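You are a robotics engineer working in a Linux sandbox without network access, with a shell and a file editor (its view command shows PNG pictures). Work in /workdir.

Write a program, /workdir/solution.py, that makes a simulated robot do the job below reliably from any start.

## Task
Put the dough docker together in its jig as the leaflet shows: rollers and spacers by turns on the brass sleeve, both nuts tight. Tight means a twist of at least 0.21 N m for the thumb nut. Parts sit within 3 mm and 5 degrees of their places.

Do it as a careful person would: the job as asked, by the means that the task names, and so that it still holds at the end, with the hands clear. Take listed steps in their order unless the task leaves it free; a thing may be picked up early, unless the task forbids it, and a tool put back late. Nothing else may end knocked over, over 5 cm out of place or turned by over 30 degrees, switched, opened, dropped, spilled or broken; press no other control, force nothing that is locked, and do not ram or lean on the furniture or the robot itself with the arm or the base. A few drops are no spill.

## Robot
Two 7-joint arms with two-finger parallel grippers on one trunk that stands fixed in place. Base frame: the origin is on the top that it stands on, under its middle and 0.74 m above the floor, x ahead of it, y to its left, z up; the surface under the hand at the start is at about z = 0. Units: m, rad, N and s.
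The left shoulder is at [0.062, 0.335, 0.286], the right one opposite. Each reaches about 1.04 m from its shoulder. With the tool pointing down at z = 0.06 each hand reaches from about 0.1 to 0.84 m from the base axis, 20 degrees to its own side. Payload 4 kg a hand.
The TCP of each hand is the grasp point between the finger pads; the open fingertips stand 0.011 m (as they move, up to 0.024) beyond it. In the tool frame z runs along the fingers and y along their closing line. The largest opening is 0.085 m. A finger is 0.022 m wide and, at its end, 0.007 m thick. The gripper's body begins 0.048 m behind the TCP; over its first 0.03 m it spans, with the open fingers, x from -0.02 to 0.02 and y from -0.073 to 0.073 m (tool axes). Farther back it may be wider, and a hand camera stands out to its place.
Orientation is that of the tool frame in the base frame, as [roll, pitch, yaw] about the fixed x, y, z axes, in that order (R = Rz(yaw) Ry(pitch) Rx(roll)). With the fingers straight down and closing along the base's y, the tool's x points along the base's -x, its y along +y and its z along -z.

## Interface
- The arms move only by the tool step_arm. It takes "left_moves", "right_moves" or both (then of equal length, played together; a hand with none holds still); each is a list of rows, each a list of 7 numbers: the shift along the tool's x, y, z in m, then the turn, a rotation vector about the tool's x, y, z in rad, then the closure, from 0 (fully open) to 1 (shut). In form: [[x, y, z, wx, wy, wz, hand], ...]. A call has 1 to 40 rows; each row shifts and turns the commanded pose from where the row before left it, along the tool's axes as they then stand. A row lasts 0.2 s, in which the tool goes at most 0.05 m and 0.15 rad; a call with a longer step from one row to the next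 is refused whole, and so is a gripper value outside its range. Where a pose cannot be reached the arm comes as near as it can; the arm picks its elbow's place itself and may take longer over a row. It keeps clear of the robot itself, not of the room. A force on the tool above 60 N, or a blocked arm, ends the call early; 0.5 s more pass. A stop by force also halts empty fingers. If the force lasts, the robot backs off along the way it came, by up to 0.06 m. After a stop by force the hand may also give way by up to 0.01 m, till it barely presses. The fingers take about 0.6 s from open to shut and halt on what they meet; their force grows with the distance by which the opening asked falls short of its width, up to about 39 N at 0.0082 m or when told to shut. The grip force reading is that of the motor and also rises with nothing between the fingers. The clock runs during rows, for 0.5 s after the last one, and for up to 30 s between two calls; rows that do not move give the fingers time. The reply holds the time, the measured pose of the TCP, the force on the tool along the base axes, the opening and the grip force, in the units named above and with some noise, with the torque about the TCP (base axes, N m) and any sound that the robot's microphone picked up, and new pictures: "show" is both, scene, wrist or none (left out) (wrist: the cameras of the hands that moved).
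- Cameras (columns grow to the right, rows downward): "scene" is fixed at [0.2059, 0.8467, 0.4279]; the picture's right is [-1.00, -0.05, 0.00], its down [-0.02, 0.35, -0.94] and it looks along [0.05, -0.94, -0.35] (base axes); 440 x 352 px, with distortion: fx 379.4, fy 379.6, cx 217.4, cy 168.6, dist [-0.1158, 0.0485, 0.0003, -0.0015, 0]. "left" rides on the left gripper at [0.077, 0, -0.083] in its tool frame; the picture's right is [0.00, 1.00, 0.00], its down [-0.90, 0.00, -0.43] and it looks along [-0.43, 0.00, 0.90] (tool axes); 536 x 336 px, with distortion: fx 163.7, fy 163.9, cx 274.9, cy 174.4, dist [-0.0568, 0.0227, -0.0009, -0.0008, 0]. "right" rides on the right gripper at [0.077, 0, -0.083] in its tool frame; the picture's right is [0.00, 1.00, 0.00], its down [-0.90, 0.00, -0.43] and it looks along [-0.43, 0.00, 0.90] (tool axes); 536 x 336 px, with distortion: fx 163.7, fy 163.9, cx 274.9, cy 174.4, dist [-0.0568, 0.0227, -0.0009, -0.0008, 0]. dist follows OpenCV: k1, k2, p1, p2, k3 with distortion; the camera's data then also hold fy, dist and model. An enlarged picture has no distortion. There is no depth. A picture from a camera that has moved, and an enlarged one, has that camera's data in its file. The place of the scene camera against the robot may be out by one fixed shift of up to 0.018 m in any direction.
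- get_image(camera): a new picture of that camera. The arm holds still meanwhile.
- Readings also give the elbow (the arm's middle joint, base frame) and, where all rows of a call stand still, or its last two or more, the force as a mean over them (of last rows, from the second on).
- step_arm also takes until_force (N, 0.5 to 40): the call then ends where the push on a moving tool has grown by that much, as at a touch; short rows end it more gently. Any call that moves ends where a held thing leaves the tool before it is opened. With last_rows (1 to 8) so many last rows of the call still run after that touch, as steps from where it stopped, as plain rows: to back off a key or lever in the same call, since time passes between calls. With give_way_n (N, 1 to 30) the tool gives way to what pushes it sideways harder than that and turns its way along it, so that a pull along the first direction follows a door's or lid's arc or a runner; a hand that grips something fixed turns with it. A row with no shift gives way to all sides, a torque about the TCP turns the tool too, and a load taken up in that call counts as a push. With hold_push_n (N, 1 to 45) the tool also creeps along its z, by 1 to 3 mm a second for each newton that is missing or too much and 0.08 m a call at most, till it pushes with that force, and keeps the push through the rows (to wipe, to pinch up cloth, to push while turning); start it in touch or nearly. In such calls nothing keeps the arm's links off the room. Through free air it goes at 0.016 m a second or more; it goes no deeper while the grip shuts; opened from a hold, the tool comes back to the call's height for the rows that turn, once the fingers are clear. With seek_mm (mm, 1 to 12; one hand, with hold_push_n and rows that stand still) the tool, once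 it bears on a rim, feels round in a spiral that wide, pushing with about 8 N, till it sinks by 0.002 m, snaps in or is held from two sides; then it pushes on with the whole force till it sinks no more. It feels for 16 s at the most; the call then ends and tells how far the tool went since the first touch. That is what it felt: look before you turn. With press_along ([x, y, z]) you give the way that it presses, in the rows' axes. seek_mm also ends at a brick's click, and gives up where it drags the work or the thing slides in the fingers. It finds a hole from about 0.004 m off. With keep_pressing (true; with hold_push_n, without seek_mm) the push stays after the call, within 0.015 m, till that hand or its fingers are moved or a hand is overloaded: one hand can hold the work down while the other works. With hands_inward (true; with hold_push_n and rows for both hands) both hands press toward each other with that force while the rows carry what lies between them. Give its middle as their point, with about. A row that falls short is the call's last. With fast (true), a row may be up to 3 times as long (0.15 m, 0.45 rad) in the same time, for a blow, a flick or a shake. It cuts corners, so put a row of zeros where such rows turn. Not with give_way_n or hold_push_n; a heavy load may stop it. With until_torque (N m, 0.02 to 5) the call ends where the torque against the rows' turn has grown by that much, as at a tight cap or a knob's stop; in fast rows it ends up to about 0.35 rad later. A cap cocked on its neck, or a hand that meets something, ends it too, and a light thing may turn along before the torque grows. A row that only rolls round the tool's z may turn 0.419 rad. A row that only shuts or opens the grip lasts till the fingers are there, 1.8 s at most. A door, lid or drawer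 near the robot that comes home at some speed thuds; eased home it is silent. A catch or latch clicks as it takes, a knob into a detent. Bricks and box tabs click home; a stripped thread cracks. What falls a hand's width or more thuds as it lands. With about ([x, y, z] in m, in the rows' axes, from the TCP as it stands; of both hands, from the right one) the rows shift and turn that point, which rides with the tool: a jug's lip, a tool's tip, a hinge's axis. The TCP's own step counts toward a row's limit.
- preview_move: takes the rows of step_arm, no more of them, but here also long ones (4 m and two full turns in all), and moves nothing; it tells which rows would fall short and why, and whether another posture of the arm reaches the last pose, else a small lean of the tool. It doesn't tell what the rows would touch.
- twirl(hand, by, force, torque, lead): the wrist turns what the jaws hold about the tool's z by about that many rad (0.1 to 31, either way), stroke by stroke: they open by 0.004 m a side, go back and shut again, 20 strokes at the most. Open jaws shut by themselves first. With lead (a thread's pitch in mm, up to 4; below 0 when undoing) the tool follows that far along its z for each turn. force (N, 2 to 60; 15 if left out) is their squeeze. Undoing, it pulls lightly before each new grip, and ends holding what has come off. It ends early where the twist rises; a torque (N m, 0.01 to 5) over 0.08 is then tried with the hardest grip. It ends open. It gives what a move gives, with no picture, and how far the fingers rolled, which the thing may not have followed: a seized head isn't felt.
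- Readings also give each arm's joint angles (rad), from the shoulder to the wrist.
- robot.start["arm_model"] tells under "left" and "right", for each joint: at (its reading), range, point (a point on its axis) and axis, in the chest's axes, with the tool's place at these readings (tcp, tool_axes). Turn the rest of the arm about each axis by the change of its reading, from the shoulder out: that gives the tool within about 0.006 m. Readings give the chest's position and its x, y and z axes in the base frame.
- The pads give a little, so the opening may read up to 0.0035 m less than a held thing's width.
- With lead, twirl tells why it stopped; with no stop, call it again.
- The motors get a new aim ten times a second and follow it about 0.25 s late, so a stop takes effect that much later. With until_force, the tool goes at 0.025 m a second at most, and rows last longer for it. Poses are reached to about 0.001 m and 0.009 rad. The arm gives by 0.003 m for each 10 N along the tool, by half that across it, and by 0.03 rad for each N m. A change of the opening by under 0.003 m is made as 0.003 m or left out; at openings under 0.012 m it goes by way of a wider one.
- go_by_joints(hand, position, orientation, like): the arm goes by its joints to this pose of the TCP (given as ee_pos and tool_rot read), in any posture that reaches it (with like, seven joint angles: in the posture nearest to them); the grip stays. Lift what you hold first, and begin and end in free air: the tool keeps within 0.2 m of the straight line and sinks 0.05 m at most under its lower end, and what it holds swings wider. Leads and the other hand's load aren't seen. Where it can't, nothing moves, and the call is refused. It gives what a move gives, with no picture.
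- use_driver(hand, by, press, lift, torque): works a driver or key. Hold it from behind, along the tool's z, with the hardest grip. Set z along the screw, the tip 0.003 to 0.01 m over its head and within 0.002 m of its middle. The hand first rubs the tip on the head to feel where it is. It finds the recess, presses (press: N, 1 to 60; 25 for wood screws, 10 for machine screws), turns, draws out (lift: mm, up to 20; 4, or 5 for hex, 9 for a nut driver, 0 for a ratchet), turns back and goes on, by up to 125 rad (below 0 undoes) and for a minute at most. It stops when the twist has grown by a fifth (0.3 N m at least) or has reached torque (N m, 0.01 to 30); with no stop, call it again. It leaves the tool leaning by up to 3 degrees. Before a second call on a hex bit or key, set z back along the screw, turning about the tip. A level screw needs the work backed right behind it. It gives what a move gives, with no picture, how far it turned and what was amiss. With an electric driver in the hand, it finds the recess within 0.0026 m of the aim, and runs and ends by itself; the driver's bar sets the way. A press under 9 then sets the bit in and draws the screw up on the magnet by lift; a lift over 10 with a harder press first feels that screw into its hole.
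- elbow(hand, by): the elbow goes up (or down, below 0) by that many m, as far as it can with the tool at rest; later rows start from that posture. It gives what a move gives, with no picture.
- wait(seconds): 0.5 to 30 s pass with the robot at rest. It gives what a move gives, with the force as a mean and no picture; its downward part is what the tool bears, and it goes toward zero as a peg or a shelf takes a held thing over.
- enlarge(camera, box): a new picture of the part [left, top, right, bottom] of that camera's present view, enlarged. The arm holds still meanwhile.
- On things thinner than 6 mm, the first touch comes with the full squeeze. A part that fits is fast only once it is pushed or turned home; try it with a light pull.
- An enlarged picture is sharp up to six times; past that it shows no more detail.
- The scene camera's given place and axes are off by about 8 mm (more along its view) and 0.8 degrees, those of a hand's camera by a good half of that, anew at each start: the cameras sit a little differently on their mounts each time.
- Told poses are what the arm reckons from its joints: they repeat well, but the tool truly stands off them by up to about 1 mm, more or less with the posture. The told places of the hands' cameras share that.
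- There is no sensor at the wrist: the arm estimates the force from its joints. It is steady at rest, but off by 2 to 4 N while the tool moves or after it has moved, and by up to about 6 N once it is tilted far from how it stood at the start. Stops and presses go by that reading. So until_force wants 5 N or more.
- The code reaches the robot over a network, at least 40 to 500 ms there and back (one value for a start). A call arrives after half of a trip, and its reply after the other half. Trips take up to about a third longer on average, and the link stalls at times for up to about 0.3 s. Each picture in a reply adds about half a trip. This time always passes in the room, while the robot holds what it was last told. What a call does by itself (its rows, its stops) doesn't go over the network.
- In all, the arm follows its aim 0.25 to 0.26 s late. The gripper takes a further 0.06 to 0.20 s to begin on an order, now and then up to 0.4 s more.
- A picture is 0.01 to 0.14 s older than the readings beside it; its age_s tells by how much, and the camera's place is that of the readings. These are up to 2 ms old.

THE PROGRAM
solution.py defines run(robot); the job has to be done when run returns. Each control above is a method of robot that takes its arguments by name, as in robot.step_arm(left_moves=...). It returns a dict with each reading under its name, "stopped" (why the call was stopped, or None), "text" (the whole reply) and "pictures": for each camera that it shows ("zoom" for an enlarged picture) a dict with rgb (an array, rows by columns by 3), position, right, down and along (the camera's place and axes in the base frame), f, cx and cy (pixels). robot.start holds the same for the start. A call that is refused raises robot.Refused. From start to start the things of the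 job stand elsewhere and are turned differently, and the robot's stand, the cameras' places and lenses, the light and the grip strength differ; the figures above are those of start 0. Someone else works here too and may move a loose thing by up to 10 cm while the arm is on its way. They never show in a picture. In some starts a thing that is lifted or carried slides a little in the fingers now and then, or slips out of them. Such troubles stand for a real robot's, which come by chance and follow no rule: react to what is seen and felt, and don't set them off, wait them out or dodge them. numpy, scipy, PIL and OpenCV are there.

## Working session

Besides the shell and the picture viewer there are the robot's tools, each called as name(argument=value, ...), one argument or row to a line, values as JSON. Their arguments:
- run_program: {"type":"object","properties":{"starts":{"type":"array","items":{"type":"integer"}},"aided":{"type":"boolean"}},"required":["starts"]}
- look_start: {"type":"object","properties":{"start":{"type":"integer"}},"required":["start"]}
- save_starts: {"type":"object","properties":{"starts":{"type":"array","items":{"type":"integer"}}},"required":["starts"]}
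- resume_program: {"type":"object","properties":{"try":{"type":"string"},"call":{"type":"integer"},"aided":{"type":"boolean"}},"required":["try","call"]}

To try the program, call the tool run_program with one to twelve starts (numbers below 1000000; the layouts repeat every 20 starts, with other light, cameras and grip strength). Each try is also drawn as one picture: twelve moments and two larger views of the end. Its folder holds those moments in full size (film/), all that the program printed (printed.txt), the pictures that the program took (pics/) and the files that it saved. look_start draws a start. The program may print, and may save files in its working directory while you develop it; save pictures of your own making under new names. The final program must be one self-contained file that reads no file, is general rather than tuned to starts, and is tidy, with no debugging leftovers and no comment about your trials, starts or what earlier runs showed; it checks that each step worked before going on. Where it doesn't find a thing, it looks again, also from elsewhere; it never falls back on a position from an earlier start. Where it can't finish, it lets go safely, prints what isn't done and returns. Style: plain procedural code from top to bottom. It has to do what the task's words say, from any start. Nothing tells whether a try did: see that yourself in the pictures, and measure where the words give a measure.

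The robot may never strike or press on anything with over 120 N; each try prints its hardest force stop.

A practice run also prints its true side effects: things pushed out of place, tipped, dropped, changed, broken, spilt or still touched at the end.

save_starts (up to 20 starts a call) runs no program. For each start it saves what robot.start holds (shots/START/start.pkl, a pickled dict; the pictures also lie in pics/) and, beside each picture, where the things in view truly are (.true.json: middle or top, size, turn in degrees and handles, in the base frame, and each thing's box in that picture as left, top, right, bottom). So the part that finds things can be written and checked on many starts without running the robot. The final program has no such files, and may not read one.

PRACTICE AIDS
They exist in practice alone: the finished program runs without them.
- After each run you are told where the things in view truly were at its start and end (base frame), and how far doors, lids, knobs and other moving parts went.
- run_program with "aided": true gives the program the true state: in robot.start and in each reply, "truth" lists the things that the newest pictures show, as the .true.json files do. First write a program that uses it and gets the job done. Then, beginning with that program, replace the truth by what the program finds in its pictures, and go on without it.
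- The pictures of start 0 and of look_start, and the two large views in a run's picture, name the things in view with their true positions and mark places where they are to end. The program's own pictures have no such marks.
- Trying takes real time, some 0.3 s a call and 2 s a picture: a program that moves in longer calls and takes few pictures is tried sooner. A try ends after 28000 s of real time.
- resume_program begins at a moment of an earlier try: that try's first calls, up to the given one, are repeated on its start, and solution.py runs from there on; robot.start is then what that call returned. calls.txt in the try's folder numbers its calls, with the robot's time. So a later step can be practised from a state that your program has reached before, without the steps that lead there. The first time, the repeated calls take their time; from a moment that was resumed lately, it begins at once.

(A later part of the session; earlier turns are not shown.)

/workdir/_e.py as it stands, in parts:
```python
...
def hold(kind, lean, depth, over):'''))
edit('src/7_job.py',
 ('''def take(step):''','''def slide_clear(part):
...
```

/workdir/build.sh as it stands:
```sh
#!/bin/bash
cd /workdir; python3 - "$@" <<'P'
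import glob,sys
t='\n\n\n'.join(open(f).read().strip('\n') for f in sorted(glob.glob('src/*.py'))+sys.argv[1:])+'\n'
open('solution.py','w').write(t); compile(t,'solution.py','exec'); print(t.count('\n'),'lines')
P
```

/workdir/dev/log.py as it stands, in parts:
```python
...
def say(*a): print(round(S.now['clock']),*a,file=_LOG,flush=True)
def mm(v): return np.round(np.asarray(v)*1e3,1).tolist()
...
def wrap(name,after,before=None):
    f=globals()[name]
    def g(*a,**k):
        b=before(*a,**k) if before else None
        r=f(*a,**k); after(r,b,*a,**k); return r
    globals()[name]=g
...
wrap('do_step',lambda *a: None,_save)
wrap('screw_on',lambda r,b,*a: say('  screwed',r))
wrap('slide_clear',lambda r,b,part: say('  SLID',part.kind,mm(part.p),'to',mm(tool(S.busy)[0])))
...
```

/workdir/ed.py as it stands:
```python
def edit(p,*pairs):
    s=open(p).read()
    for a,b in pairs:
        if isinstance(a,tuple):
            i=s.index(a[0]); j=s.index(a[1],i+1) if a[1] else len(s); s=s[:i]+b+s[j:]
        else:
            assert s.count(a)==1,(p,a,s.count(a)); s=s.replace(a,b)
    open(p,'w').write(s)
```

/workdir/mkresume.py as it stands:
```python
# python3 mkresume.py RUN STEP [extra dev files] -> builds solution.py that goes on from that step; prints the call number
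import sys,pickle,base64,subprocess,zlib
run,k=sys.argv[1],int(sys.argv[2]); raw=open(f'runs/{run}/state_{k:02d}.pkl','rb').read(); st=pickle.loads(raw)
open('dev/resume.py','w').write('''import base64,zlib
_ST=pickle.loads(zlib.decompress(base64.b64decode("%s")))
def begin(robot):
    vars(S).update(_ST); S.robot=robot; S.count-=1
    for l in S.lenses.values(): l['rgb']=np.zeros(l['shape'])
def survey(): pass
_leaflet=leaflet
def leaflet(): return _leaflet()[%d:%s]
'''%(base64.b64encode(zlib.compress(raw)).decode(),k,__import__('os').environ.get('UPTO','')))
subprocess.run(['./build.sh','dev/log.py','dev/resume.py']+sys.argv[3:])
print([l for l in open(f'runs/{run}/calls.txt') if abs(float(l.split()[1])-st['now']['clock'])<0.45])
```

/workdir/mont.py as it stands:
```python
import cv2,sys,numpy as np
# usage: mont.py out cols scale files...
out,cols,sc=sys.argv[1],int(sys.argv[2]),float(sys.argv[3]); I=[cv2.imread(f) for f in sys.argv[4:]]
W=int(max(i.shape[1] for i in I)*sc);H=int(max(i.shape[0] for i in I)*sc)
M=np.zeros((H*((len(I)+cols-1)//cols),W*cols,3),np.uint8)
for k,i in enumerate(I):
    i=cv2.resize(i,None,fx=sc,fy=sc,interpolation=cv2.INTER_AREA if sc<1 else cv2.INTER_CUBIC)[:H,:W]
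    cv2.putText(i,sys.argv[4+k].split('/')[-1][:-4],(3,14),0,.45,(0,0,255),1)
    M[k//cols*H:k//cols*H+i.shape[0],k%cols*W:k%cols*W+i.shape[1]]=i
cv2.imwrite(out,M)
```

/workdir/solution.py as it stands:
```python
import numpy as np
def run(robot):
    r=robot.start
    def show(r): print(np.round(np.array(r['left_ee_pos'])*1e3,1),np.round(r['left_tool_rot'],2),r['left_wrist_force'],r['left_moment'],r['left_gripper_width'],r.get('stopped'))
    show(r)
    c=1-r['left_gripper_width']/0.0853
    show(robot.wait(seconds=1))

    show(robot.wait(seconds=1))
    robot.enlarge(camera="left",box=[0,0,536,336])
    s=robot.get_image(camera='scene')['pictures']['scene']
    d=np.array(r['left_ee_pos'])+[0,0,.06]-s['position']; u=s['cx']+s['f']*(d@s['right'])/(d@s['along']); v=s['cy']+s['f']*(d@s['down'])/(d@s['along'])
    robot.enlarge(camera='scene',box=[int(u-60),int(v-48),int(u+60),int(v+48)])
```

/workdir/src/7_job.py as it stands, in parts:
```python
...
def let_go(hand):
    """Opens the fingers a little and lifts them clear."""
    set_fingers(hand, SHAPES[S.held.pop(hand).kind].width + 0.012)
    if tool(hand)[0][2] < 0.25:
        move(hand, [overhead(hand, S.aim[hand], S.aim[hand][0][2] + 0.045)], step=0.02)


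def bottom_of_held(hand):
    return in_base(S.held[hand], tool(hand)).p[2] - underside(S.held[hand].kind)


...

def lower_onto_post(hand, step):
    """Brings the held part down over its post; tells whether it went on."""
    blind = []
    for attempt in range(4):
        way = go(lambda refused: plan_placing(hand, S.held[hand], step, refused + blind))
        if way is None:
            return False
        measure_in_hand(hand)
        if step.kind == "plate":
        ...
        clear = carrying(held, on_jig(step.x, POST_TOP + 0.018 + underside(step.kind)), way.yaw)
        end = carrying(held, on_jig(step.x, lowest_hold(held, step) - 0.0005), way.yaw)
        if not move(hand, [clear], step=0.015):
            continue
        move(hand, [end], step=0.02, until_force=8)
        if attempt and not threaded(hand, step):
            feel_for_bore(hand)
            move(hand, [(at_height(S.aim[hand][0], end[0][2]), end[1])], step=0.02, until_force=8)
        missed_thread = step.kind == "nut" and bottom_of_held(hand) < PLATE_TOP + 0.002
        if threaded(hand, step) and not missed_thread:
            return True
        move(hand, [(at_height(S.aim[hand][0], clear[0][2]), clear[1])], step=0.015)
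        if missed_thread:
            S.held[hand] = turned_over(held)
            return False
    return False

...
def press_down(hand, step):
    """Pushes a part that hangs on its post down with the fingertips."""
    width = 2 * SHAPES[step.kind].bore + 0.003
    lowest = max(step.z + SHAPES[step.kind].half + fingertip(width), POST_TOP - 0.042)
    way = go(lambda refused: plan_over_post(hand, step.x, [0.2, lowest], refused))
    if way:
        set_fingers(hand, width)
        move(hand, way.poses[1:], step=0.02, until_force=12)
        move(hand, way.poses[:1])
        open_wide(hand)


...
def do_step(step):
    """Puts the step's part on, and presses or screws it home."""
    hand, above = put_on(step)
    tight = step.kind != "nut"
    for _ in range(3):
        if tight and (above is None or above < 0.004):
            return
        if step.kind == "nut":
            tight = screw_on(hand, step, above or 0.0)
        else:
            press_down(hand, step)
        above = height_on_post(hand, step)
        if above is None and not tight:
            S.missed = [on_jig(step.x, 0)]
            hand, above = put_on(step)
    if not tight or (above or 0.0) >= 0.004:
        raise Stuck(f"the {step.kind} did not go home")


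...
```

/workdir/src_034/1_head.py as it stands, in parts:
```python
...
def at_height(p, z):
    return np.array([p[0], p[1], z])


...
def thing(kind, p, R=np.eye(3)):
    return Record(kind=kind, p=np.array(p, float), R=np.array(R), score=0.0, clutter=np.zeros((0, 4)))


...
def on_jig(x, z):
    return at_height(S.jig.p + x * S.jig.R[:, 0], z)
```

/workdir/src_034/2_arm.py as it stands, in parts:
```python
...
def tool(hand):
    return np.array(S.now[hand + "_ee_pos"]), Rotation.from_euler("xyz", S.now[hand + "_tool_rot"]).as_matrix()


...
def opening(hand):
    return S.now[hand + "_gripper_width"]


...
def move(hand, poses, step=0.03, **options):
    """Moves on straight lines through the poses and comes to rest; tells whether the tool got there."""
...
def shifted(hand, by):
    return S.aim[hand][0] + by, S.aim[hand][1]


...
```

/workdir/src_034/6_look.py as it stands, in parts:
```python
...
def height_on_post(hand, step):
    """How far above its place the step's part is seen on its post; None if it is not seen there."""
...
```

```bash
cd /workdir && sed -n '138,170p' runs/034_start146/log.txt | cut -c1-170; echo; sed -n '98,125p' runs/034_start155/log.txt | cut -c1-170; echo; awk '$2>1128 && $2<1160' runs/034_start146/calls.txt | head -30; echo; awk '$2>740 && $2<770' runs/034_start155/calls.txt | head -30
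```

```text
1094 STEP 11 plate at 1094.0
1112 examine left plate True [388.4, -332.1, 20.5] moved [-0.6, -0.4, -0.8] tilt 0 0.9 clutter 667
1122   grasp True lean 10 cost 0.53 w 0.0319 20.6
1130    ! step_arm None ['heard: thud'] [414.6, -139.6, 185.9] 
1130   DROPPED plate [-29.6, -53.8, 185.8]
1150   on post plate None 0.26
1165   noted new [('plate', [424.1, -140.3, 3.4], 0.94)] gone []
1208 examine left plate True [423.9, -140.4, 2.5] moved [-0.2, -0.1, -0.9] tilt 0 0.93 clutter 311
1218   grasp False lean 10 cost 3.92 w 0.0853 0.1
1218   plan plate [423.9, -140.4, 2.5] left refused 1
1236 examine left plate True [423.9, -140.3, 2.5] moved [0.0, 0.2, 0.0] tilt 0 0.94 clutter 307
1236   plan plate [423.9, -140.3, 2.5] left refused 1
1246   grasp False lean 10 cost 4.21 w 0.0853 0.0
1246   plan plate [423.9, -140.3, 2.5] right refused 2
1264 examine right plate True [424.5, -140.3, 2.5] moved [0.6, -0.1, -0.0] tilt 0 0.94 clutter 306
1264   plan plate [424.5, -140.3, 2.5] right refused 2
1274   grasp False lean 10 cost 4.17 w 0.0853 0.1
1274   TAKE FAILED plate
1283   noted new [('plate', [425.6, -140.3, 3.0], 0.94)] gone []
1323 examine right plate True [424.4, -140.2, 2.5] moved [-1.0, 0.3, -0.7] tilt 0 0.94 clutter 307
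1333   grasp False lean 10 cost 4.17 w 0.0853 0.1
1333   plan plate [424.4, -140.2, 2.5] right refused 1
1351 examine right plate True [425.3, -140.3, 2.5] moved [0.9, -0.1, 0.0] tilt 0 0.92 clutter 312
1351   plan plate [425.3, -140.3, 2.5] right refused 1
1361   grasp False lean 10 cost 3.86 w 0.0853 0.0
1361   plan plate [425.3, -140.3, 2.5] left refused 2
1379 examine left plate True [424.1, -140.7, 2.5] moved [-1.2, -0.4, -0.0] tilt 0 0.95 clutter 306
1379   plan plate [424.1, -140.7, 2.5] left refused 2
1389   grasp False lean 10 cost 4.23 w 0.0853 0.0
1389   TAKE FAILED plate
1406   noted new [('nut', [422.5, -195.3, 15.2], 0.82), ('plate', [424.2, -140.6, 3.0], 0.93)] gone []
1748    ! REFUSED go_by_joints right it found no way there; nothing moved [130.9, 269.7, 330.0] [1.5, 0.8, -0.0, 0.6, -0.0, 1.7, 1.7] from [1.3, 0.2, -0.0, 1.6, 0.0, 1.4,
1751    ! REFUSED go_by_joints right it found no way there; nothing moved [130.9, 269.7, 330.0] [1.5, 0.8, -0.0, 0.6, -0.0, 1.7, 1.7] from [1.4, 0.5, -0.0, 1.0, -0.0, 1.7

714 STEP 9 roller at 713.6
720   noted new [('nut', [690.7, 15.1, 14.1], 0.79)] gone []
725 examine right roller True [503.5, -48.9, 22.0] moved [1.3, 0.3, 1.8] tilt 0 0.84 clutter 487
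733   grasp False lean 0 cost 1.19 w 0.0851 0.1
733   plan roller [503.5, -48.9, 22.0] left refused 1
750 examine left roller True [503.5, -48.7, 22.0] moved [0.0, 0.2, 0.0] tilt 0 0.86 clutter 464
750   plan roller [503.5, -48.7, 22.0] left refused 1
759   grasp False lean 0 cost 1.18 w 0.0851 0.0
759   plan roller [503.5, -48.7, 22.0] None refused 2
759   TAKE FAILED roller
766   noted new [('nut', [503.5, -50.5, 33.9], 0.6)] gone []
856    ! REFUSED go_by_joints left it found no way there; nothing moved [131.5, -270.0, 330.0] [1.5, 0.8, 0.0, 0.6, 0.0, 1.7, 0.1] from [-1.0, 0.5, 0.0, 1.0, -0.0, 1.7, 0
860    ! REFUSED go_by_joints left it found no way there; nothing moved [131.5, -270.0, 330.0] [1.5, 0.8, 0.0, 0.6, 0.0, 1.7, 0.1] from [0.2, 0.6, -0.0, 0.7, 0.0, 1.8, 0.
862    ! REFUSED go_by_joints left it found no way there; nothing moved [131.5, -270.0, 330.0] [1.5, 0.8, 0.0, 0.6, 0.0, 1.7, 0.1] from [0.8, 0.7, -0.0, 0.6, 0.0, 1.8, 0.
1030 examine left roller True [503.6, -48.6, 22.0] moved [0.4, -0.3, 2.2] tilt 0 0.86 clutter 468
1037    ! move short [503.4, -48.5, 96.0] [503.6, -48.6, 99.2] [0.7, 0.84, -0.02, 1.28, 0.02, 1.02, -0.21]
1039   grasp False lean 0 cost 1.18 w 0.0851 0.1
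1039   plan roller [503.6, -48.6, 22.0] right refused 1
1056 examine right roller True [503.8, -48.8, 22.0] moved [0.2, -0.2, -0.0] tilt 0 0.86 clutter 481
1056   plan roller [503.8, -48.8, 22.0] right refused 1
1064   grasp False lean 0 cost 1.18 w 0.0851 0.1
1064   plan roller [503.8, -48.8, 22.0] None refused 2
1064   TAKE FAILED roller
1071   noted new [('nut', [503.9, -51.5, 35.6], 0.6)] gone []
1154    ! REFUSED go_by_joints left it found no way there; nothing moved [130.7, -270.1, 330.0] [1.5, 0.8, 0.0, 0.6, 0.0, 1.7, 0.1] from [-1.0, 0.5, 0.0, 1.0, -0.0, 1.7, 
1158    ! REFUSED go_by_joints left it found no way there; nothing moved [130.7, -270.1, 330.0] [1.5, 0.8, 0.0, 0.6, 0.0, 1.7, 0.1] from [0.2, 0.6, -0.0, 0.7, 0.0, 1.8, 0
1161    ! REFUSED go_by_joints left it found no way there; nothing moved [130.7, -270.1, 330.0] [1.5, 0.8, 0.0, 0.6, 0.0, 1.7, 0.1] from [0.8, 0.7, -0.0, 0.6, 0.0, 1.8, 0
1329 examine left roller True [503.7, -48.7, 22.0] moved [0.7, -0.3, 2.0] tilt 0 0.85 clutter 473

692 1128.1 s step_arm
693 1129.8 s step_arm
694 1131.1 s step_arm
695 1132.6 s step_arm
696 1134.4 s go_by_joints
697 1136.3 s step_arm
698 1137.6 s go_by_joints
699 1137.8 s preview_move
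700 1139.7 s step_arm
701 1139.9 s enlarge
702 1140.3 s preview_move
703 1142.8 s step_arm
704 1143.0 s enlarge
705 1145.1 s step_arm
706 1148.4 s go_by_joints
707 1148.6 s preview_move
708 1150.5 s step_arm
709 1150.7 s enlarge
710 1153.1 s step_arm

500 741.0 s go_by_joints
501 746.2 s go_by_joints
502 746.3 s preview_move
503 748.8 s step_arm
504 748.9 s enlarge
505 750.2 s step_arm
506 750.3 s enlarge
507 750.7 s preview_move
508 751.9 s step_arm
509 753.2 s step_arm
510 754.4 s step_arm
511 756.0 s step_arm
512 757.2 s step_arm
513 758.7 s step_arm
514 761.8 s step_arm
515 765.7 s go_by_joints
516 765.7 s enlarge
```

```bash
cd /workdir && python3 - <<'P'
from ed import edit
edit('mkresume.py',("    for l in S.lenses.values(): l['rgb']=np.zeros(l['shape'])\n","    for l in S.lenses.values(): l['rgb']=np.zeros(l['shape'])\n    if abs(robot.start['clock']-S.now['clock'])>1:\n        S.now.update(robot.start); S.aim={h:tool(h) for h in HANDS}; S.asked={h:opening(h) for h in HANDS}; S.missed=[at_height(S.jig.p,0)]\n    S.surveyed=True\n"))
P
UPTO=12 python3 mkresume.py 034_start146 11; sed -n '705,725p' runs/034_start146/calls.txt
```

```text
1783 lines
['671 1094.0 s step_arm\n', '672 1094.2 s enlarge\n']
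705 1145.1 s step_arm
706 1148.4 s go_by_joints
707 1148.6 s preview_move
708 1150.5 s step_arm
709 1150.7 s enlarge
710 1153.1 s step_arm
711 1163.1 s go_by_joints
712 1164.8 s step_arm
713 1165.0 s enlarge
714 1200.2 s go_by_joints
715 1200.5 s enlarge
716 1203.4 s preview_move
717 1206.1 s step_arm
718 1206.3 s enlarge
719 1207.9 s step_arm
720 1208.3 s enlarge
721 1209.1 s preview_move
722 1210.6 s step_arm
723 1212.3 s step_arm
724 1213.6 s step_arm
725 1215.3 s step_arm
```

resume_program(
  try="034_start146",
  call=710,
)

```text
start 146: the program ran to its end; ended at 1383 s after 112 calls; force stops 0; side effects: none; picture: runs/037_start146/film.png
truly, at the start (base frame, m): brass sleeve middle [0.461, -0.276, 0.054], turned -82.0 degrees; wooden grip middle [0.225, -0.206, 0.013], turned 11.0 degrees; pin roller middle [0.211, 0.053, 0.005], turned -40.0 degrees; pin roller middle [0.317, 0.227, 0.005], turned -167.0 degrees; pin roller middle [0.318, 0.072, 0.005], turned -179.0 degrees; pin roller middle [0.422, 0.14, 0.005], turned 160.0 degrees; green spacer middle [0.246, -0.063, 0.005], turned -135.0 degrees; green spacer middle [0.216, -0.129, 0.005], turned 24.0 degrees; green spacer middle [0.169, -0.209, 0.005], turned -65.0 degrees; side plate middle [0.388, -0.332, 0.021], turned -82.0 degrees; thumb nut middle [0.171, -0.269, 0.007], turned -76.0 degrees; thumb nut middle [0.216, -0.351, 0.007], turned 5.0 degrees; docker leaflet middle [0.613, 0.072, 0.133], turned -86.0 degrees; almond ring middle [0.495, -0.542, 0.011], turned -90.0 degrees; docker frame middle [0.36, -0.11, 0.069], turned -90.0 degrees; blue parts board middle [0.388, -0.332, 0.015], turned -82.0 degrees
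truly, at the end (base frame, m): brass sleeve middle [0.36, -0.055, 0.063], turned -68.0 degrees; wooden grip middle [0.361, -0.166, 0.063], turned -90.0 degrees; pin roller middle [0.36, -0.055, 0.081], turned 135.0 degrees; pin roller middle [0.359, -0.055, 0.062], turned 151.0 degrees; pin roller middle [0.36, -0.055, 0.101], turned -120.0 degrees; pin roller middle [0.359, -0.055, 0.022], turned 150.0 degrees; pin roller middle [0.36, -0.055, 0.042], turned 166.0 degrees; green spacer middle [0.359, -0.055, 0.032], turned -131.0 degrees; green spacer middle [0.36, -0.056, 0.071], turned 147.0 degrees; green spacer middle [0.36, -0.056, 0.091], turned 5.0 degrees; green spacer middle [0.36, -0.056, 0.052], turned -56.0 degrees; side plate middle [0.36, -0.111, 0.114], turned -90.0 degrees; thumb nut middle [0.171, -0.269, 0.007], turned -76.0 degrees; thumb nut middle [0.216, -0.351, 0.007], turned 5.0 degrees; docker frame middle [0.36, -0.111, 0.069], turned -90.0 degrees; docker leaflet middle [0.613, 0.072, 0.133], turned -86.0 degrees
Stopped: the plate did not go home. Not done: plate.
```

```bash
cd /workdir && cut -c1-170 runs/037_start146/log.txt; ls runs/037_start146 | head -60
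```

```text
1153 STEP 11 plate at 1153.1
1165   noted new [('plate', [424.2, -140.3, 2.8], 0.95)] gone []
1197 examine left plate True [424.0, -140.3, 2.5] moved [-0.2, 0.1, -0.3] tilt 0 0.93 clutter 314
1208   grasp False lean 10 cost 3.92 w 0.0853 0.1
1208   plan plate [424.0, -140.3, 2.5] left refused 1
1225 examine left plate True [424.0, -140.5, 2.5] moved [-0.0, -0.3, 0.0] tilt 0 0.95 clutter 303
1225   plan plate [424.0, -140.5, 2.5] left refused 1
1235   grasp False lean 10 cost 4.22 w 0.0853 0.2
1235   plan plate [424.0, -140.5, 2.5] right refused 2
1253 examine right plate True [424.5, -140.4, 2.5] moved [0.5, 0.2, -0.0] tilt 0 0.95 clutter 307
1253   plan plate [424.5, -140.4, 2.5] right refused 2
1263   grasp False lean 10 cost 4.17 w 0.0853 0.1
1284     slide ended [452.5, -168.3, 29.3] [-0.1, 1.7, 4.5]
1287   SLID plate [424.5, -140.4, 2.5] to [452.2, -168.3, 328.9]
1287   TAKE FAILED plate
1290   noted new [('plate', [449.7, -163.2, 2.7], 0.92)] gone []
1323 examine right plate True [450.2, -163.1, 2.5] moved [0.5, 0.1, -0.2] tilt 0 0.92 clutter 144
1334   grasp True lean 0 cost 1.23 w 0.0319 21.1
1337   in hand [-0.3, -0.8, 0.0] [-0.0, -0.3, 0.1] stay/slid 0.86 0.85 w 0.0319
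1337   post [2.1, -0.3] [0.13, 0.79]
1342     down to 111.4 off [0.0, 0.2] skew [-0.3, -0.6, -1.9]
1347   on post plate 5.0 0.51
1355    ! move short [361.5, -110.7, 196.8] [362.3, -110.6, 200.0] [0.61, 0.28, -0.02, 1.91, 0.01, 0.95, -2.21]
1357   PRESSED
1358   on post plate 5.3 0.48
1366    ! move short [361.1, -109.4, 196.9] [362.3, -110.6, 200.0] [0.63, 0.28, -0.0, 1.91, 0.01, 0.95, -2.22]
1368   PRESSED
1370   on post plate 4.7 0.51
1378    ! move short [361.2, -110.1, 197.0] [362.3, -110.6, 200.0] [0.64, 0.28, 0.01, 1.91, 0.0, 0.95, -2.2]
1380   PRESSED
1381   on post plate 4.7 0.5
1383 END cpu 48
calls.txt
dump.pkl
film
film.png
log.txt
o_1165.1_note.jpg
o_1197.3_ex.jpg
o_1224.8_ex.jpg
o_1253.2_ex.jpg
o_1290.5_note.jpg
o_1322.7_ex.jpg
o_1336.9_hand.jpg
o_1347.1_on.jpg
o_1358.2_on.jpg
o_1369.7_on.jpg
o_1381.1_on.jpg
pics
printed.txt
solution.py
state_11.pkl
```

```bash
cd /workdir && python3 mont.py m.png 2 1.0 runs/037_start146/o_1336.9_hand.jpg runs/037_start146/o_1347.1_on.jpg runs/037_start146/o_1381.1_on.jpg runs/037_start146/o_1322.7_ex.jpg; ls runs/037_start146/film runs/037_start146/pics | tail -40; grep -h -A4 "STEP 11" runs/033*/log.txt | grep -E "post |down to" | head -30;  grep -h "on post plate" runs/033*/log.txt runs/022*/log.txt
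```

```text
runs/037_start146/pics:
769_zoom.json
769_zoom.png
772_zoom.json
772_zoom.png
775_zoom.json
775_zoom.png
777_zoom.json
777_zoom.png
789_zoom.json
789_zoom.png
791_zoom.json
791_zoom.png
804_zoom.json
804_zoom.png
806_zoom.json
806_zoom.png
826_zoom.json
826_zoom.png
828_zoom.json
828_zoom.png
831_zoom.json
831_zoom.png
834_zoom.json
834_zoom.png
844_zoom.json
844_zoom.png
845_zoom.json
845_zoom.png
846_zoom.json
846_zoom.png
853_zoom.json
853_zoom.png
862_zoom.json
862_zoom.png
871_zoom.json
871_zoom.png
880_zoom.json
880_zoom.png
594   post [-1.0, -0.3] [0.92, 0.11]
662   post [0.0, 0.2] [0.32, 0.83]
665   post [0.3, 0.4] [0.33, 0.76]
622   post [-1.5, -1.1] [0.87, 0.28]
656   post [0.7, 0.2] [0.86, 0.15]
680   post [-0.2, 0.2] [0.83, 0.08]
658   post [-0.2, -0.2] [0.91, 0.14]
702   post [-0.2, 0.1] [0.86, 0.22]
734   post [0.1, -0.4] [0.31, 0.79]
602   on post plate -0.2 0.68
671   on post plate -1.5 0.62
674   on post plate 0.0 0.49
630   on post plate -1.0 0.66
665   on post plate -1.0 0.65
691   on post plate -1.6 0.67
673   on post plate -0.9 0.61
843   on post plate -1.2 0.65
710   on post plate -0.1 0.62
744   on post plate -0.0 0.52
673   on post plate -0.4 0.48
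771   on post plate -0.2 0.42
744   on post plate 4.5 0.55
757   on post plate -0.8 0.55
696   on post plate -0.2 0.49
1076   on post plate -1.6 0.53
899   on post plate 1.3 0.52
752   on post plate None 0.24
802   on post plate -0.7 0.65
803   on post plate -1.2 0.65
684   on post plate None 0.28
735   on post plate -0.9 0.65
724   on post plate -0.4 0.48
```

View /workdir/m.png

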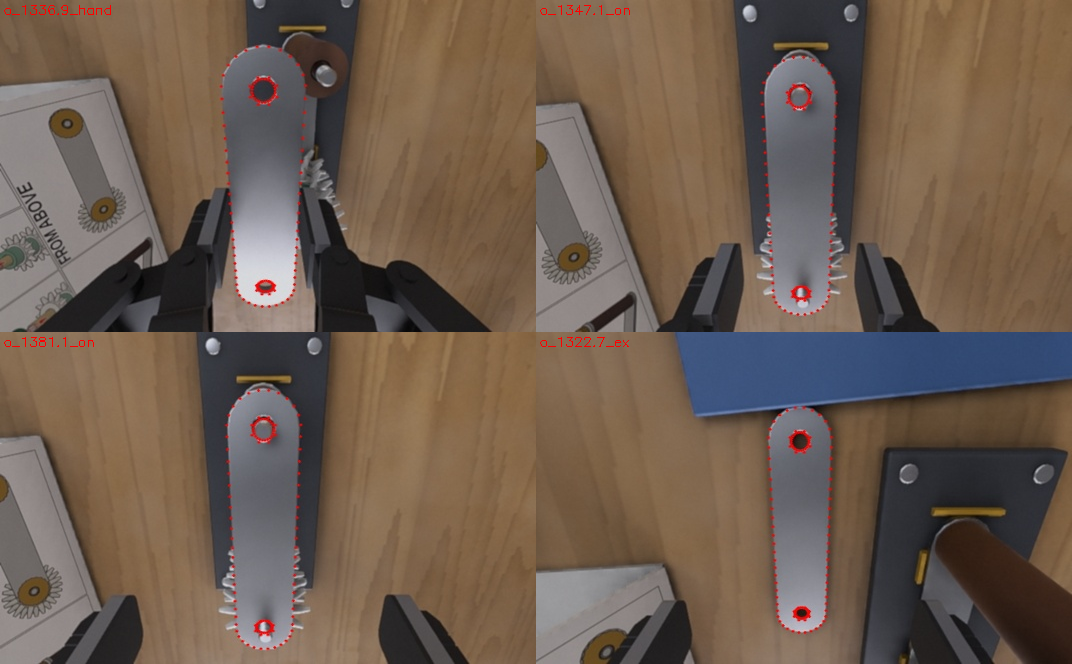

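```bash
cd /workdir && python3 -c "
import cv2
im=cv2.imread('runs/037_start146/film.png'); print(im.shape)
h,w=im.shape[:2]
cv2.imwrite('m.png',im[int(h*0.55):])
"; ls -la runs/037_start146/film; tail -32 runs/037_start146/calls.txt
```

```text
(1000, 1280, 3)
total 3176
drwxr-xr-x 2 agent agent   4096 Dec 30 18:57 .
drwxr-xr-x 4 agent agent   4096 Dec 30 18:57 ..
-rw-r--r-- 1 agent agent 285920 Jan  1  1970 00_0s.png
-rw-r--r-- 1 agent agent 265913 Jan  1  1970 01_38s.png
-rw-r--r-- 1 agent agent 266008 Jan  1  1970 02_79s.png
-rw-r--r-- 1 agent agent 263773 Jan  1  1970 03_162s.png
-rw-r--r-- 1 agent agent 266107 Jan  1  1970 04_231s.png
-rw-r--r-- 1 agent agent 266441 Jan  1  1970 05_327s.png
-rw-r--r-- 1 agent agent 263233 Jan  1  1970 06_456s.png
-rw-r--r-- 1 agent agent 265386 Jan  1  1970 07_629s.png
-rw-r--r-- 1 agent agent 266674 Jan  1  1970 08_826s.png
-rw-r--r-- 1 agent agent 265065 Jan  1  1970 09_1020s.png
-rw-r--r-- 1 agent agent 264746 Jan  1  1970 10_1192s.png
-rw-r--r-- 1 agent agent 284918 Jan  1  1970 11_1383s.png
791 1345.7 s step_arm
792 1346.0 s preview_move
793 1347.1 s step_arm
794 1347.3 s enlarge
795 1347.6 s preview_move
796 1348.7 s step_arm
797 1350.2 s step_arm
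798 1353.5 s step_arm
799 1354.8 s step_arm
800 1356.9 s step_arm
801 1357.1 s preview_move
802 1358.2 s step_arm
803 1358.4 s enlarge
804 1358.8 s preview_move
805 1359.9 s step_arm
806 1361.8 s step_arm
807 1365.1 s step_arm
808 1366.4 s step_arm
809 1368.3 s step_arm
810 1368.6 s preview_move
811 1369.7 s step_arm
812 1369.9 s enlarge
813 1370.3 s preview_move
814 1371.3 s step_arm
815 1373.3 s step_arm
816 1376.6 s step_arm
817 1377.9 s step_arm
818 1379.8 s step_arm
819 1380.0 s preview_move
820 1381.1 s step_arm
821 1381.3 s enlarge
822 1383.4 s step_arm
```

View /workdir/m.png

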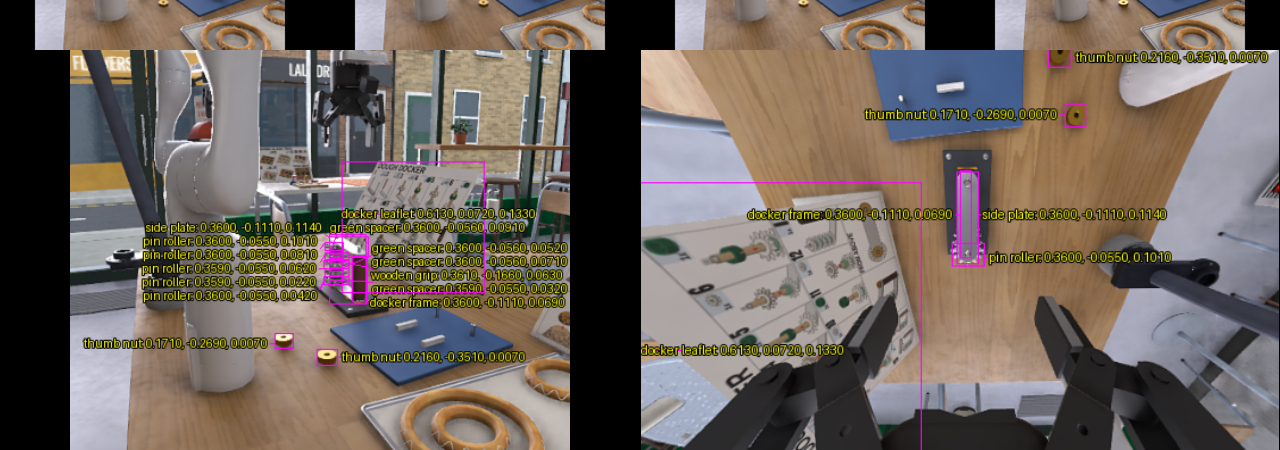

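```bash
cd /workdir && python3 -c "
import cv2,numpy as np
im=cv2.imread('runs/037_start146/film/11_1383s.png'); print(im.shape)
h,w=im.shape[:2]
x0,x1,y0,y1=int(w*0.45),int(w*0.68),int(h*0.42),int(h*0.68)
a=cv2.resize(im[y0:y1,x0:x1],None,fx=5,fy=5,interpolation=cv2.INTER_CUBIC)
b=cv2.imread('runs/037_start146/pics/880_zoom.png'); b=cv2.resize(b[40:336,200:340],None,fx=a.shape[0]/296,fy=a.shape[0]/296,interpolation=cv2.INTER_CUBIC)
cv2.imwrite('m.png',np.hstack([a,b[:a.shape[0]]]) if b.shape[0]>=a.shape[0] else a)
"; grep -B6 -A8 "on post plate 4.5" runs/022*/log.txt | cut -c1-150
```

```text
(400, 640, 3)
runs/022_start65/log.txt-698 STEP 11 plate at 697.6
runs/022_start65/log.txt-714 examine right plate True [325.9, -309.2, 20.5] moved [1.1, 0.8, -2.0] tilt 0 0.9 clutter 661
runs/022_start65/log.txt-725   grasp True lean 0 cost 0.67 w 0.032 33.7
runs/022_start65/log.txt-733   in hand [-0.3, -0.1, 0.5] [-0.0, -0.2, -0.1] stay/slid 0.83 0.82 w 0.032
runs/022_start65/log.txt-733   post [0.1, -0.3] [0.14, 0.77]
runs/022_start65/log.txt-740     down to 111.7 off [0.4, 0.1] skew [-0.3, 0.0, -0.6]
runs/022_start65/log.txt:744   on post plate 4.5 0.55
runs/022_start65/log.txt-756   PRESSED
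runs/022_start65/log.txt-757   on post plate -0.8 0.55
runs/022_start65/log.txt-757 STEP 12 nut at 757.4
runs/022_start65/log.txt-781 examine left nut True [153.7, -199.6, 9.0] moved [0.4, -1.0, -2.8] tilt 0 0.74 clutter 26
runs/022_start65/log.txt-792   grasp True lean 0 cost 0.08 w 0.0291 33.4
runs/022_start65/log.txt-800   in hand [0.2, -0.4, 0.2] [0.0, -0.1, 0.0] stay/slid 0.59 0.59 w 0.0291
runs/022_start65/log.txt-800   post [0.2, -0.0] [0.8]
runs/022_start65/log.txt-805     down to 120.8 off [0.0, 0.5] skew [1.2, 0.2, -0.3]
```

View /workdir/m.png

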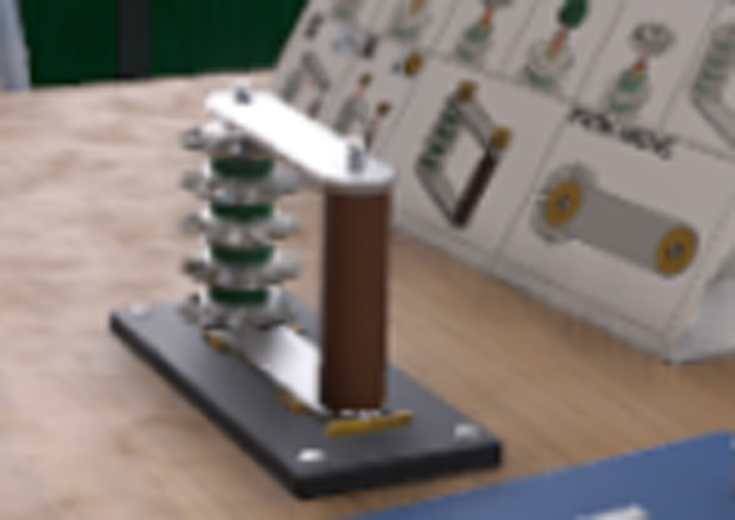

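```bash
cd /workdir && for r in runs/022* runs/03[0-4]*; do awk '/STEP 11/{f=1} /STEP 12/{f=0} f&&/down to|on post|SEEK|PRESSED/{ $1=""; sub(/skew.*/,""); printf "%s |",$0} END{print ""}' $r/log.txt | sed "s|^|$(basename $r) |" | cut -c1-170; done | grep down; echo; grep -h -A1 -E "down to" runs/033*/log.txt | grep "down to" | awk '{print $4}' | sort -n | uniq -c | awk '{printf "%s:%s ",$2,$1}'
```

```text
022_start61  down to 109.2 off [-0.0, 0.5]  | on post plate -0.4 0.48 |
022_start63  down to 109.0 off [0.1, -0.4]  | on post plate -0.2 0.42 |
022_start65  down to 111.7 off [0.4, 0.1]  | on post plate 4.5 0.55 | PRESSED | on post plate -0.8 0.55 |
022_start66  down to 109.2 off [-0.0, 0.3]  | on post plate -0.2 0.49 |
022_start67  down to 109.3 off [0.3, -0.3]  | on post plate -1.6 0.53 |
022_start70  down to 108.9 off [0.1, -0.1]  | on post plate 1.3 0.52 |
022_start73  on post plate None 0.24 | down to 109.4 off [0.3, 0.1]  | on post plate -0.7 0.65 |
022_start74  down to 109.1 off [0.3, 0.3]  | on post plate -1.2 0.65 |
022_start76  on post plate None 0.28 | down to 109.3 off [-0.1, 0.1]  | on post plate -0.9 0.65 |
022_start77  down to 110.9 off [0.1, 0.3]  | on post plate -0.4 0.48 |
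030_start82  down to 109.2 off [0.3, -0.0]  | on post plate -1.1 0.66 |
033_start121  down to 109.3 off [-0.0, 0.1]  | on post plate -0.2 0.68 |
033_start122  down to 109.2 off [-0.1, -0.0]  | on post plate -1.5 0.62 |
033_start124  down to 109.3 off [0.1, 0.1]  | on post plate 0.0 0.49 |
033_start125  down to 109.3 off [0.9, -0.6]  | on post plate -1.0 0.66 |
033_start128  down to 109.3 off [0.2, 0.2]  | on post plate -1.0 0.65 |
033_start129  down to 109.0 off [-0.3, 0.4]  | on post plate -1.6 0.67 |
033_start131  down to 109.2 off [-0.0, 0.1]  | on post plate -0.9 0.61 |
033_start132  down to 108.7 off [-0.3, 0.1]  | on post plate -1.2 0.65 |
033_start138  down to 109.4 off [-0.2, -0.3]  | on post plate -0.1 0.62 |
033_start139  down to 109.2 off [-0.0, 0.3]  | on post plate -0.0 0.52 |
034_start140  on post plate None 0.27 | down to 108.8 off [-0.1, -0.2]  | on post plate -0.9 0.58 |

16.3:1 16.5:1 16.8:1 16.9:1 17.0:3 17.1:4 17.2:3 17.3:1 17.4:2 17.5:1 17.7:1 17.8:1 18.0:1 18.2:1 56.4:5 56.6:1 56.7:1 57.0:2 57.1:3 57.2:2 57.3:2 57.4:2 57.7:2 57.9:1 58.0:1 59.4:1 60.0:1 60.4:3 60.7:2 60.8:1 60.9:1 61.0:2 61.1:3 61.2:6 61.3:5 61.4:3 61.5:2 61.6:2 61.7:2 61.9:1 62.0:1 62.9:1 66.3:1 66.5:2 66.7:1 66.8:1 67.0:2 67.1:1 67.2:1 67.3:1 67.4:1 67.5:1 76.7:1 76.8:3 76.9:5 77.0:1 77.2:2 86.3:1 86.4:1 86.5:2 86.6:2 86.7:2 86.8:1 86.9:1 87.1:2 95.3:1 95.9:1 96.6:2 96.7:1 96.8:4 96.9:1 97.1:1 97.4:1 108.7:1 109.0:1 109.2:3 109.3:4 109.4:1 109.5:1 120.9:1 121.3:1 121.4:2 121.5:6 121.6:4 121.8:4 122.1:1 122.3:1 
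```

```bash
cd /workdir && for k in sleeve roller spacer grip plate nut; do echo -n "$k: "; grep -h "on post $k" runs/03[0-4]*/log.txt | awk '$5!="None"{print $5}' | sort -n | awk '{a[NR]=$1} END{printf "n=%d min %s med %s; top:",NR,a[1],a[int(NR/2)]; for(i=NR-7;i<=NR;i++) printf " %s",a[i]; print ""}'; done;  grep -h "on post nut" runs/033*/log.txt | awk '{printf "%s ",$5}'
```

```text
sleeve: n=20 min -2.3 med -0.6; top: -0.2 0.1 0.5 0.6 0.6 0.7 0.8 1.4
roller: n=99 min -5.0 med -1.3; top: 1.1 1.3 1.4 1.5 4.2 4.2 4.3 5.7
spacer: n=78 min -3.5 med -0.6; top: 0.9 0.9 1.0 1.1 1.2 1.4 1.6 2.5
grip: n=14 min -0.9 med 0.2; top: 0.2 0.5 0.6 0.6 0.7 0.8 0.9 1.0
plate: n=12 min -1.6 med -1.0; top: -1.0 -1.0 -0.9 -0.9 -0.2 -0.1 -0.0 0.0
nut: n=46 min -1.1 med 1.8; top: 7.9 7.9 8.1 8.1 8.3 8.4 8.5 9.0
7.2 0.1 7.8 1.8 7.4 -0.5 8.5 0.4 7.4 -0.4 7.4 -0.2 8.3 0.7 8.1 0.9 7.9 0.4 8.4 -0.3 7.3 -0.1 7.7 -0.1 6.9 -0.2 7.4 0.0 7.1 0.6 6.9 -0.5 9.0 0.8 7.8 -0.0 6.6 -1.1 8.1 -0.3 
```

```bash
cd /workdir && grep -B7 -A3 -E "on post roller (4|5)\.[0-9]" runs/03[0-4]*/log.txt | cut -c6-140 | grep -vE "examine|  post \["; grep -h "on post roller" runs/03[0-4]*/log.txt | awk '{print $6}' | sort -n | awk '{a[NR]=$1} END{print a[1],a[5],a[10],a[int(NR/4)],a[int(NR/2)],a[NR]}'
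```

```text
030_start80/log.txt-246   on post sleeve None 0.29
030_start80/log.txt-246 STEP 1 roller at 245.5
030_start80/log.txt-264   grasp True lean 0 cost 0.27 w 0.0547 26.4
030_start80/log.txt-268   in hand [-0.0, -0.1, 0.0] [-0.0, -0.3, 0.1] stay/slid 0.84 0.84 w 0.0547
030_start80/log.txt-274     down to 60.8 off [-0.1, -0.2] skew [-0.1, 2.1, 0.0]
030_start80/log.txt:281   on post roller 4.2 0.63
030_start80/log.txt-293   PRESSED
030_start80/log.txt:294   on post roller 4.2 0.6
030_start80/log.txt-306   PRESSED
030_start80/log.txt:306   on post roller 4.3 0.62
030_start80/log.txt-318   PRESSED
030_start80/log.txt:319   on post roller 5.7 0.59
030_start80/log.txt-321 END cpu 34
0.14 0.17 0.19 0.56 0.59 0.78
```

```bash
cd /workdir && python3 - <<'P'
from ed import edit
edit('src/7_job.py',
("def lower_onto_post(hand, step):",'''def jiggle(hand):
    """Presses lightly while going to and fro, so that a bore that has caught on its post's shoulder slips past it."""
    sides = [side * axis for axis in S.jig.R.T[1::-1] for side in (0.002, -0.002, 0.0)]
    move(hand, [shifted(hand, side) for side in sides], step=0.001, hold_push_n=6)
    S.aim[hand] = tool(hand)


def lower_onto_post(hand, step):'''),
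("""        missed_thread = step.kind""","""        if step.kind == "plate" and SLEEVE_TOP + 0.001 < bottom_of_held(hand) < PLATE_TOP + 0.002:
            jiggle(hand)
        missed_thread = step.kind"""),
("""        move(hand, way.poses[1:], step=0.02, until_force=12)
        move(hand, way.poses[:1])
""","""        if not move(hand, way.poses[1:], step=0.02, until_force=12):
            jiggle(hand)
        move(hand, way.poses[:1])
"""),
("(above is None or above < 0.004)","(above is None or above < 0.003)"),
("(above or 0.0) >= 0.004","(above or 0.0) >= 0.003"))
edit('dev/log.py',("wrap('screw_on',","wrap('jiggle',lambda r,b,hand: say('  JIGGLED from',mm(b),'to',mm(tool(hand)[0]),S.now['stopped']),lambda hand: tool(hand)[0])\nwrap('screw_on',"))
P
cat > dev/press.py <<'P'
_ds=do_step
def do_step(step):
    hand='right'; S.busy=hand; S.jig=S.calibrated[hand]; S.jig.p=S.jig.p+[0.0021,-0.0003,0]
    say('above',height_on_post(hand,step)); press_down(hand,step); say('above',height_on_post(hand,step))
P
UPTO=12 python3 mkresume.py 037_start146 11 dev/press.py; sed -n '778,797p' runs/037_start146/calls.txt
```

```text
1800 lines
['710 1153.1 s step_arm\n']
778 1327.0 s step_arm
779 1328.3 s step_arm
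780 1330.0 s step_arm
781 1331.7 s step_arm
782 1333.6 s step_arm
783 1333.8 s preview_move
784 1336.9 s step_arm
785 1337.1 s enlarge
786 1337.6 s enlarge
787 1337.9 s enlarge
788 1339.6 s step_arm
789 1341.9 s step_arm
790 1344.2 s step_arm
791 1345.7 s step_arm
792 1346.0 s preview_move
793 1347.1 s step_arm
794 1347.3 s enlarge
795 1347.6 s preview_move
796 1348.7 s step_arm
797 1350.2 s step_arm
```

```bash
cd /workdir && cat > dev/press.py <<'P'
MODE=1
def do_step(step):
    hand='right'; S.busy=hand; S.jig=S.calibrated[hand]; S.jig.p=S.jig.p+[0.0021,-0.0003,0]; S.missed=[]
    p,R=tool(hand); S.held[hand]=thing('plate',R.T@(on_jig(0,0.1139)-p),R.T@S.jig.R); S.asked[hand]=0.0
    if MODE==1:
        jiggle(hand); say('bottom',mm(bottom_of_held(hand)))
    let_go(hand)
    say('above',height_on_post(hand,step))
    if MODE==2: press_down(hand,step); say('above',height_on_post(hand,step))
P
UPTO=12 python3 mkresume.py 037_start146 11 dev/press.py
```

```text
1805 lines
['710 1153.1 s step_arm\n']
```

resume_program(
  try="037_start146",
  call=789,
)

```text
start 146: the program ran to its end; ended at 1353 s after 7 calls; force stops 0; side effects: none; picture: runs/038_start146/film.png
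truly, at the start (base frame, m): brass sleeve middle [0.461, -0.276, 0.054], turned -82.0 degrees; wooden grip middle [0.225, -0.206, 0.013], turned 11.0 degrees; pin roller middle [0.211, 0.053, 0.005], turned -40.0 degrees; pin roller middle [0.317, 0.227, 0.005], turned -167.0 degrees; pin roller middle [0.318, 0.072, 0.005], turned -179.0 degrees; pin roller middle [0.422, 0.14, 0.005], turned 160.0 degrees; green spacer middle [0.246, -0.063, 0.005], turned -135.0 degrees; green spacer middle [0.216, -0.129, 0.005], turned 24.0 degrees; green spacer middle [0.169, -0.209, 0.005], turned -65.0 degrees; side plate middle [0.388, -0.332, 0.021], turned -82.0 degrees; thumb nut middle [0.171, -0.269, 0.007], turned -76.0 degrees; thumb nut middle [0.216, -0.351, 0.007], turned 5.0 degrees; docker leaflet middle [0.613, 0.072, 0.133], turned -86.0 degrees; almond ring middle [0.495, -0.542, 0.011], turned -90.0 degrees; docker frame middle [0.36, -0.11, 0.069], turned -90.0 degrees; blue parts board middle [0.388, -0.332, 0.015], turned -82.0 degrees
truly, at the end (base frame, m): brass sleeve middle [0.36, -0.055, 0.063], turned -69.0 degrees; wooden grip middle [0.361, -0.166, 0.063], turned -91.0 degrees; pin roller middle [0.361, -0.055, 0.081], turned 135.0 degrees; pin roller middle [0.36, -0.055, 0.062], turned 150.0 degrees; pin roller middle [0.361, -0.056, 0.101], turned -120.0 degrees; pin roller middle [0.36, -0.055, 0.022], turned 149.0 degrees; pin roller middle [0.361, -0.055, 0.042], turned 166.0 degrees; green spacer middle [0.36, -0.055, 0.032], turned -131.0 degrees; green spacer middle [0.361, -0.056, 0.071], turned 147.0 degrees; green spacer middle [0.361, -0.056, 0.091], turned 4.0 degrees; green spacer middle [0.361, -0.056, 0.052], turned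 -56.0 degrees; side plate middle [0.361, -0.111, 0.112], turned -90.0 degrees; thumb nut middle [0.171, -0.269, 0.007], turned -76.0 degrees; thumb nut middle [0.216, -0.351, 0.007], turned 5.0 degrees; docker frame middle [0.36, -0.111, 0.069], turned -90.0 degrees; docker leaflet middle [0.613, 0.072, 0.133], turned -86.0 degrees
```

```bash
cd /workdir; cat runs/038_start146/log.txt; sed -i 's/MODE=1/MODE=2/' dev/press.py; UPTO=12 python3 mkresume.py 037_start146 11 dev/press.py
```

```text
1346     slide ended [361.6, -110.2, 135.1] [1.2, -0.6, 3.1]
1346   JIGGLED from [361.2, -110.3, 140.0] to [361.6, -110.2, 135.1] None
1346 bottom 106.5
1350   on post plate -0.5 0.54
1350 above -0.0005396158326241296
1353 END cpu 0
1805 lines
['710 1153.1 s step_arm\n']
```

resume_program(
  try="037_start146",
  call=789,
)

```text
start 146: the program ran to its end; ended at 1364 s after 16 calls; force stops 0; side effects: none; picture: runs/039_start146/film.png
truly, at the start (base frame, m): brass sleeve middle [0.461, -0.276, 0.054], turned -82.0 degrees; wooden grip middle [0.225, -0.206, 0.013], turned 11.0 degrees; pin roller middle [0.211, 0.053, 0.005], turned -40.0 degrees; pin roller middle [0.317, 0.227, 0.005], turned -167.0 degrees; pin roller middle [0.318, 0.072, 0.005], turned -179.0 degrees; pin roller middle [0.422, 0.14, 0.005], turned 160.0 degrees; green spacer middle [0.246, -0.063, 0.005], turned -135.0 degrees; green spacer middle [0.216, -0.129, 0.005], turned 24.0 degrees; green spacer middle [0.169, -0.209, 0.005], turned -65.0 degrees; side plate middle [0.388, -0.332, 0.021], turned -82.0 degrees; thumb nut middle [0.171, -0.269, 0.007], turned -76.0 degrees; thumb nut middle [0.216, -0.351, 0.007], turned 5.0 degrees; docker leaflet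 middle [0.613, 0.072, 0.133], turned -86.0 degrees; almond ring middle [0.495, -0.542, 0.011], turned -90.0 degrees; docker frame middle [0.36, -0.11, 0.069], turned -90.0 degrees; blue parts board middle [0.388, -0.332, 0.015], turned -82.0 degrees
truly, at the end (base frame, m): wooden grip middle [0.361, -0.166, 0.063], turned -90.0 degrees; pin roller middle [0.36, -0.055, 0.081], turned 135.0 degrees; pin roller middle [0.359, -0.055, 0.062], turned 151.0 degrees; pin roller middle [0.36, -0.055, 0.101], turned -119.0 degrees; pin roller middle [0.359, -0.055, 0.022], turned 150.0 degrees; pin roller middle [0.36, -0.055, 0.042], turned 166.0 degrees; green spacer middle [0.359, -0.055, 0.032], turned -131.0 degrees; green spacer middle [0.36, -0.056, 0.071], turned 147.0 degrees; green spacer middle [0.36, -0.056, 0.091], turned 5.0 degrees; green spacer middle [0.36, -0.056, 0.052], turned -56.0 degrees; side plate middle [0.36, -0.111, 0.112], turned -89.0 degrees; thumb nut middle [0.171, -0.269, 0.007], turned -76.0 degrees; thumb nut middle [0.216, -0.351, 0.007], turned 5.0 degrees; docker frame middle [0.36, -0.111, 0.069], turned -90.0 degrees; docker leaflet middle [0.613, 0.072, 0.133], turned -86.0 degrees; blue parts board middle [0.389, -0.341, 0.015], turned -84.0 degrees
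```

```bash
cd /workdir && cat runs/039_start146/log.txt | cut -c1-140; UPTO=10 python3 mkresume.py 034_start155 9; grep -n "217\b" runs/034_start155/calls.txt | head -3; head -3 runs/035_start155/calls.txt; head -3 runs/036_start155/calls.txt
```

```text
1346   on post plate 4.7 0.56
1346 above 0.004660474110246671
1357     slide ended [362.6, -111.2, 138.8] [-0.5, -0.6, 5.3]
1357   JIGGLED from [362.4, -110.5, 143.8] to [362.6, -111.2, 138.8] None
1360   PRESSED
1362   on post plate 2.6 0.42
1362 above 0.0026128744476549975
1364 END cpu 0
1794 lines
['481 713.6 s step_arm\n', '482 713.7 s enlarge\n']
133:133 217.1 s step_arm
217:217 334.2 s step_arm
615:615 1217.9 s go_by_joints
1 1.5 s step_arm
2 4.8 s go_by_joints
3 6.1 s step_arm
1 1.5 s step_arm
2 4.8 s go_by_joints
3 6.1 s step_arm
```

```bash
cd /workdir && python3 - <<'P'
from ed import edit
edit('src/7_job.py',("(above or 0.0) >= 0.003","(above or 0.0) >= 0.004"))
P
UPTO=10 python3 mkresume.py 034_start155 9
```

```text
1794 lines
['481 713.6 s step_arm\n', '482 713.7 s enlarge\n']
```

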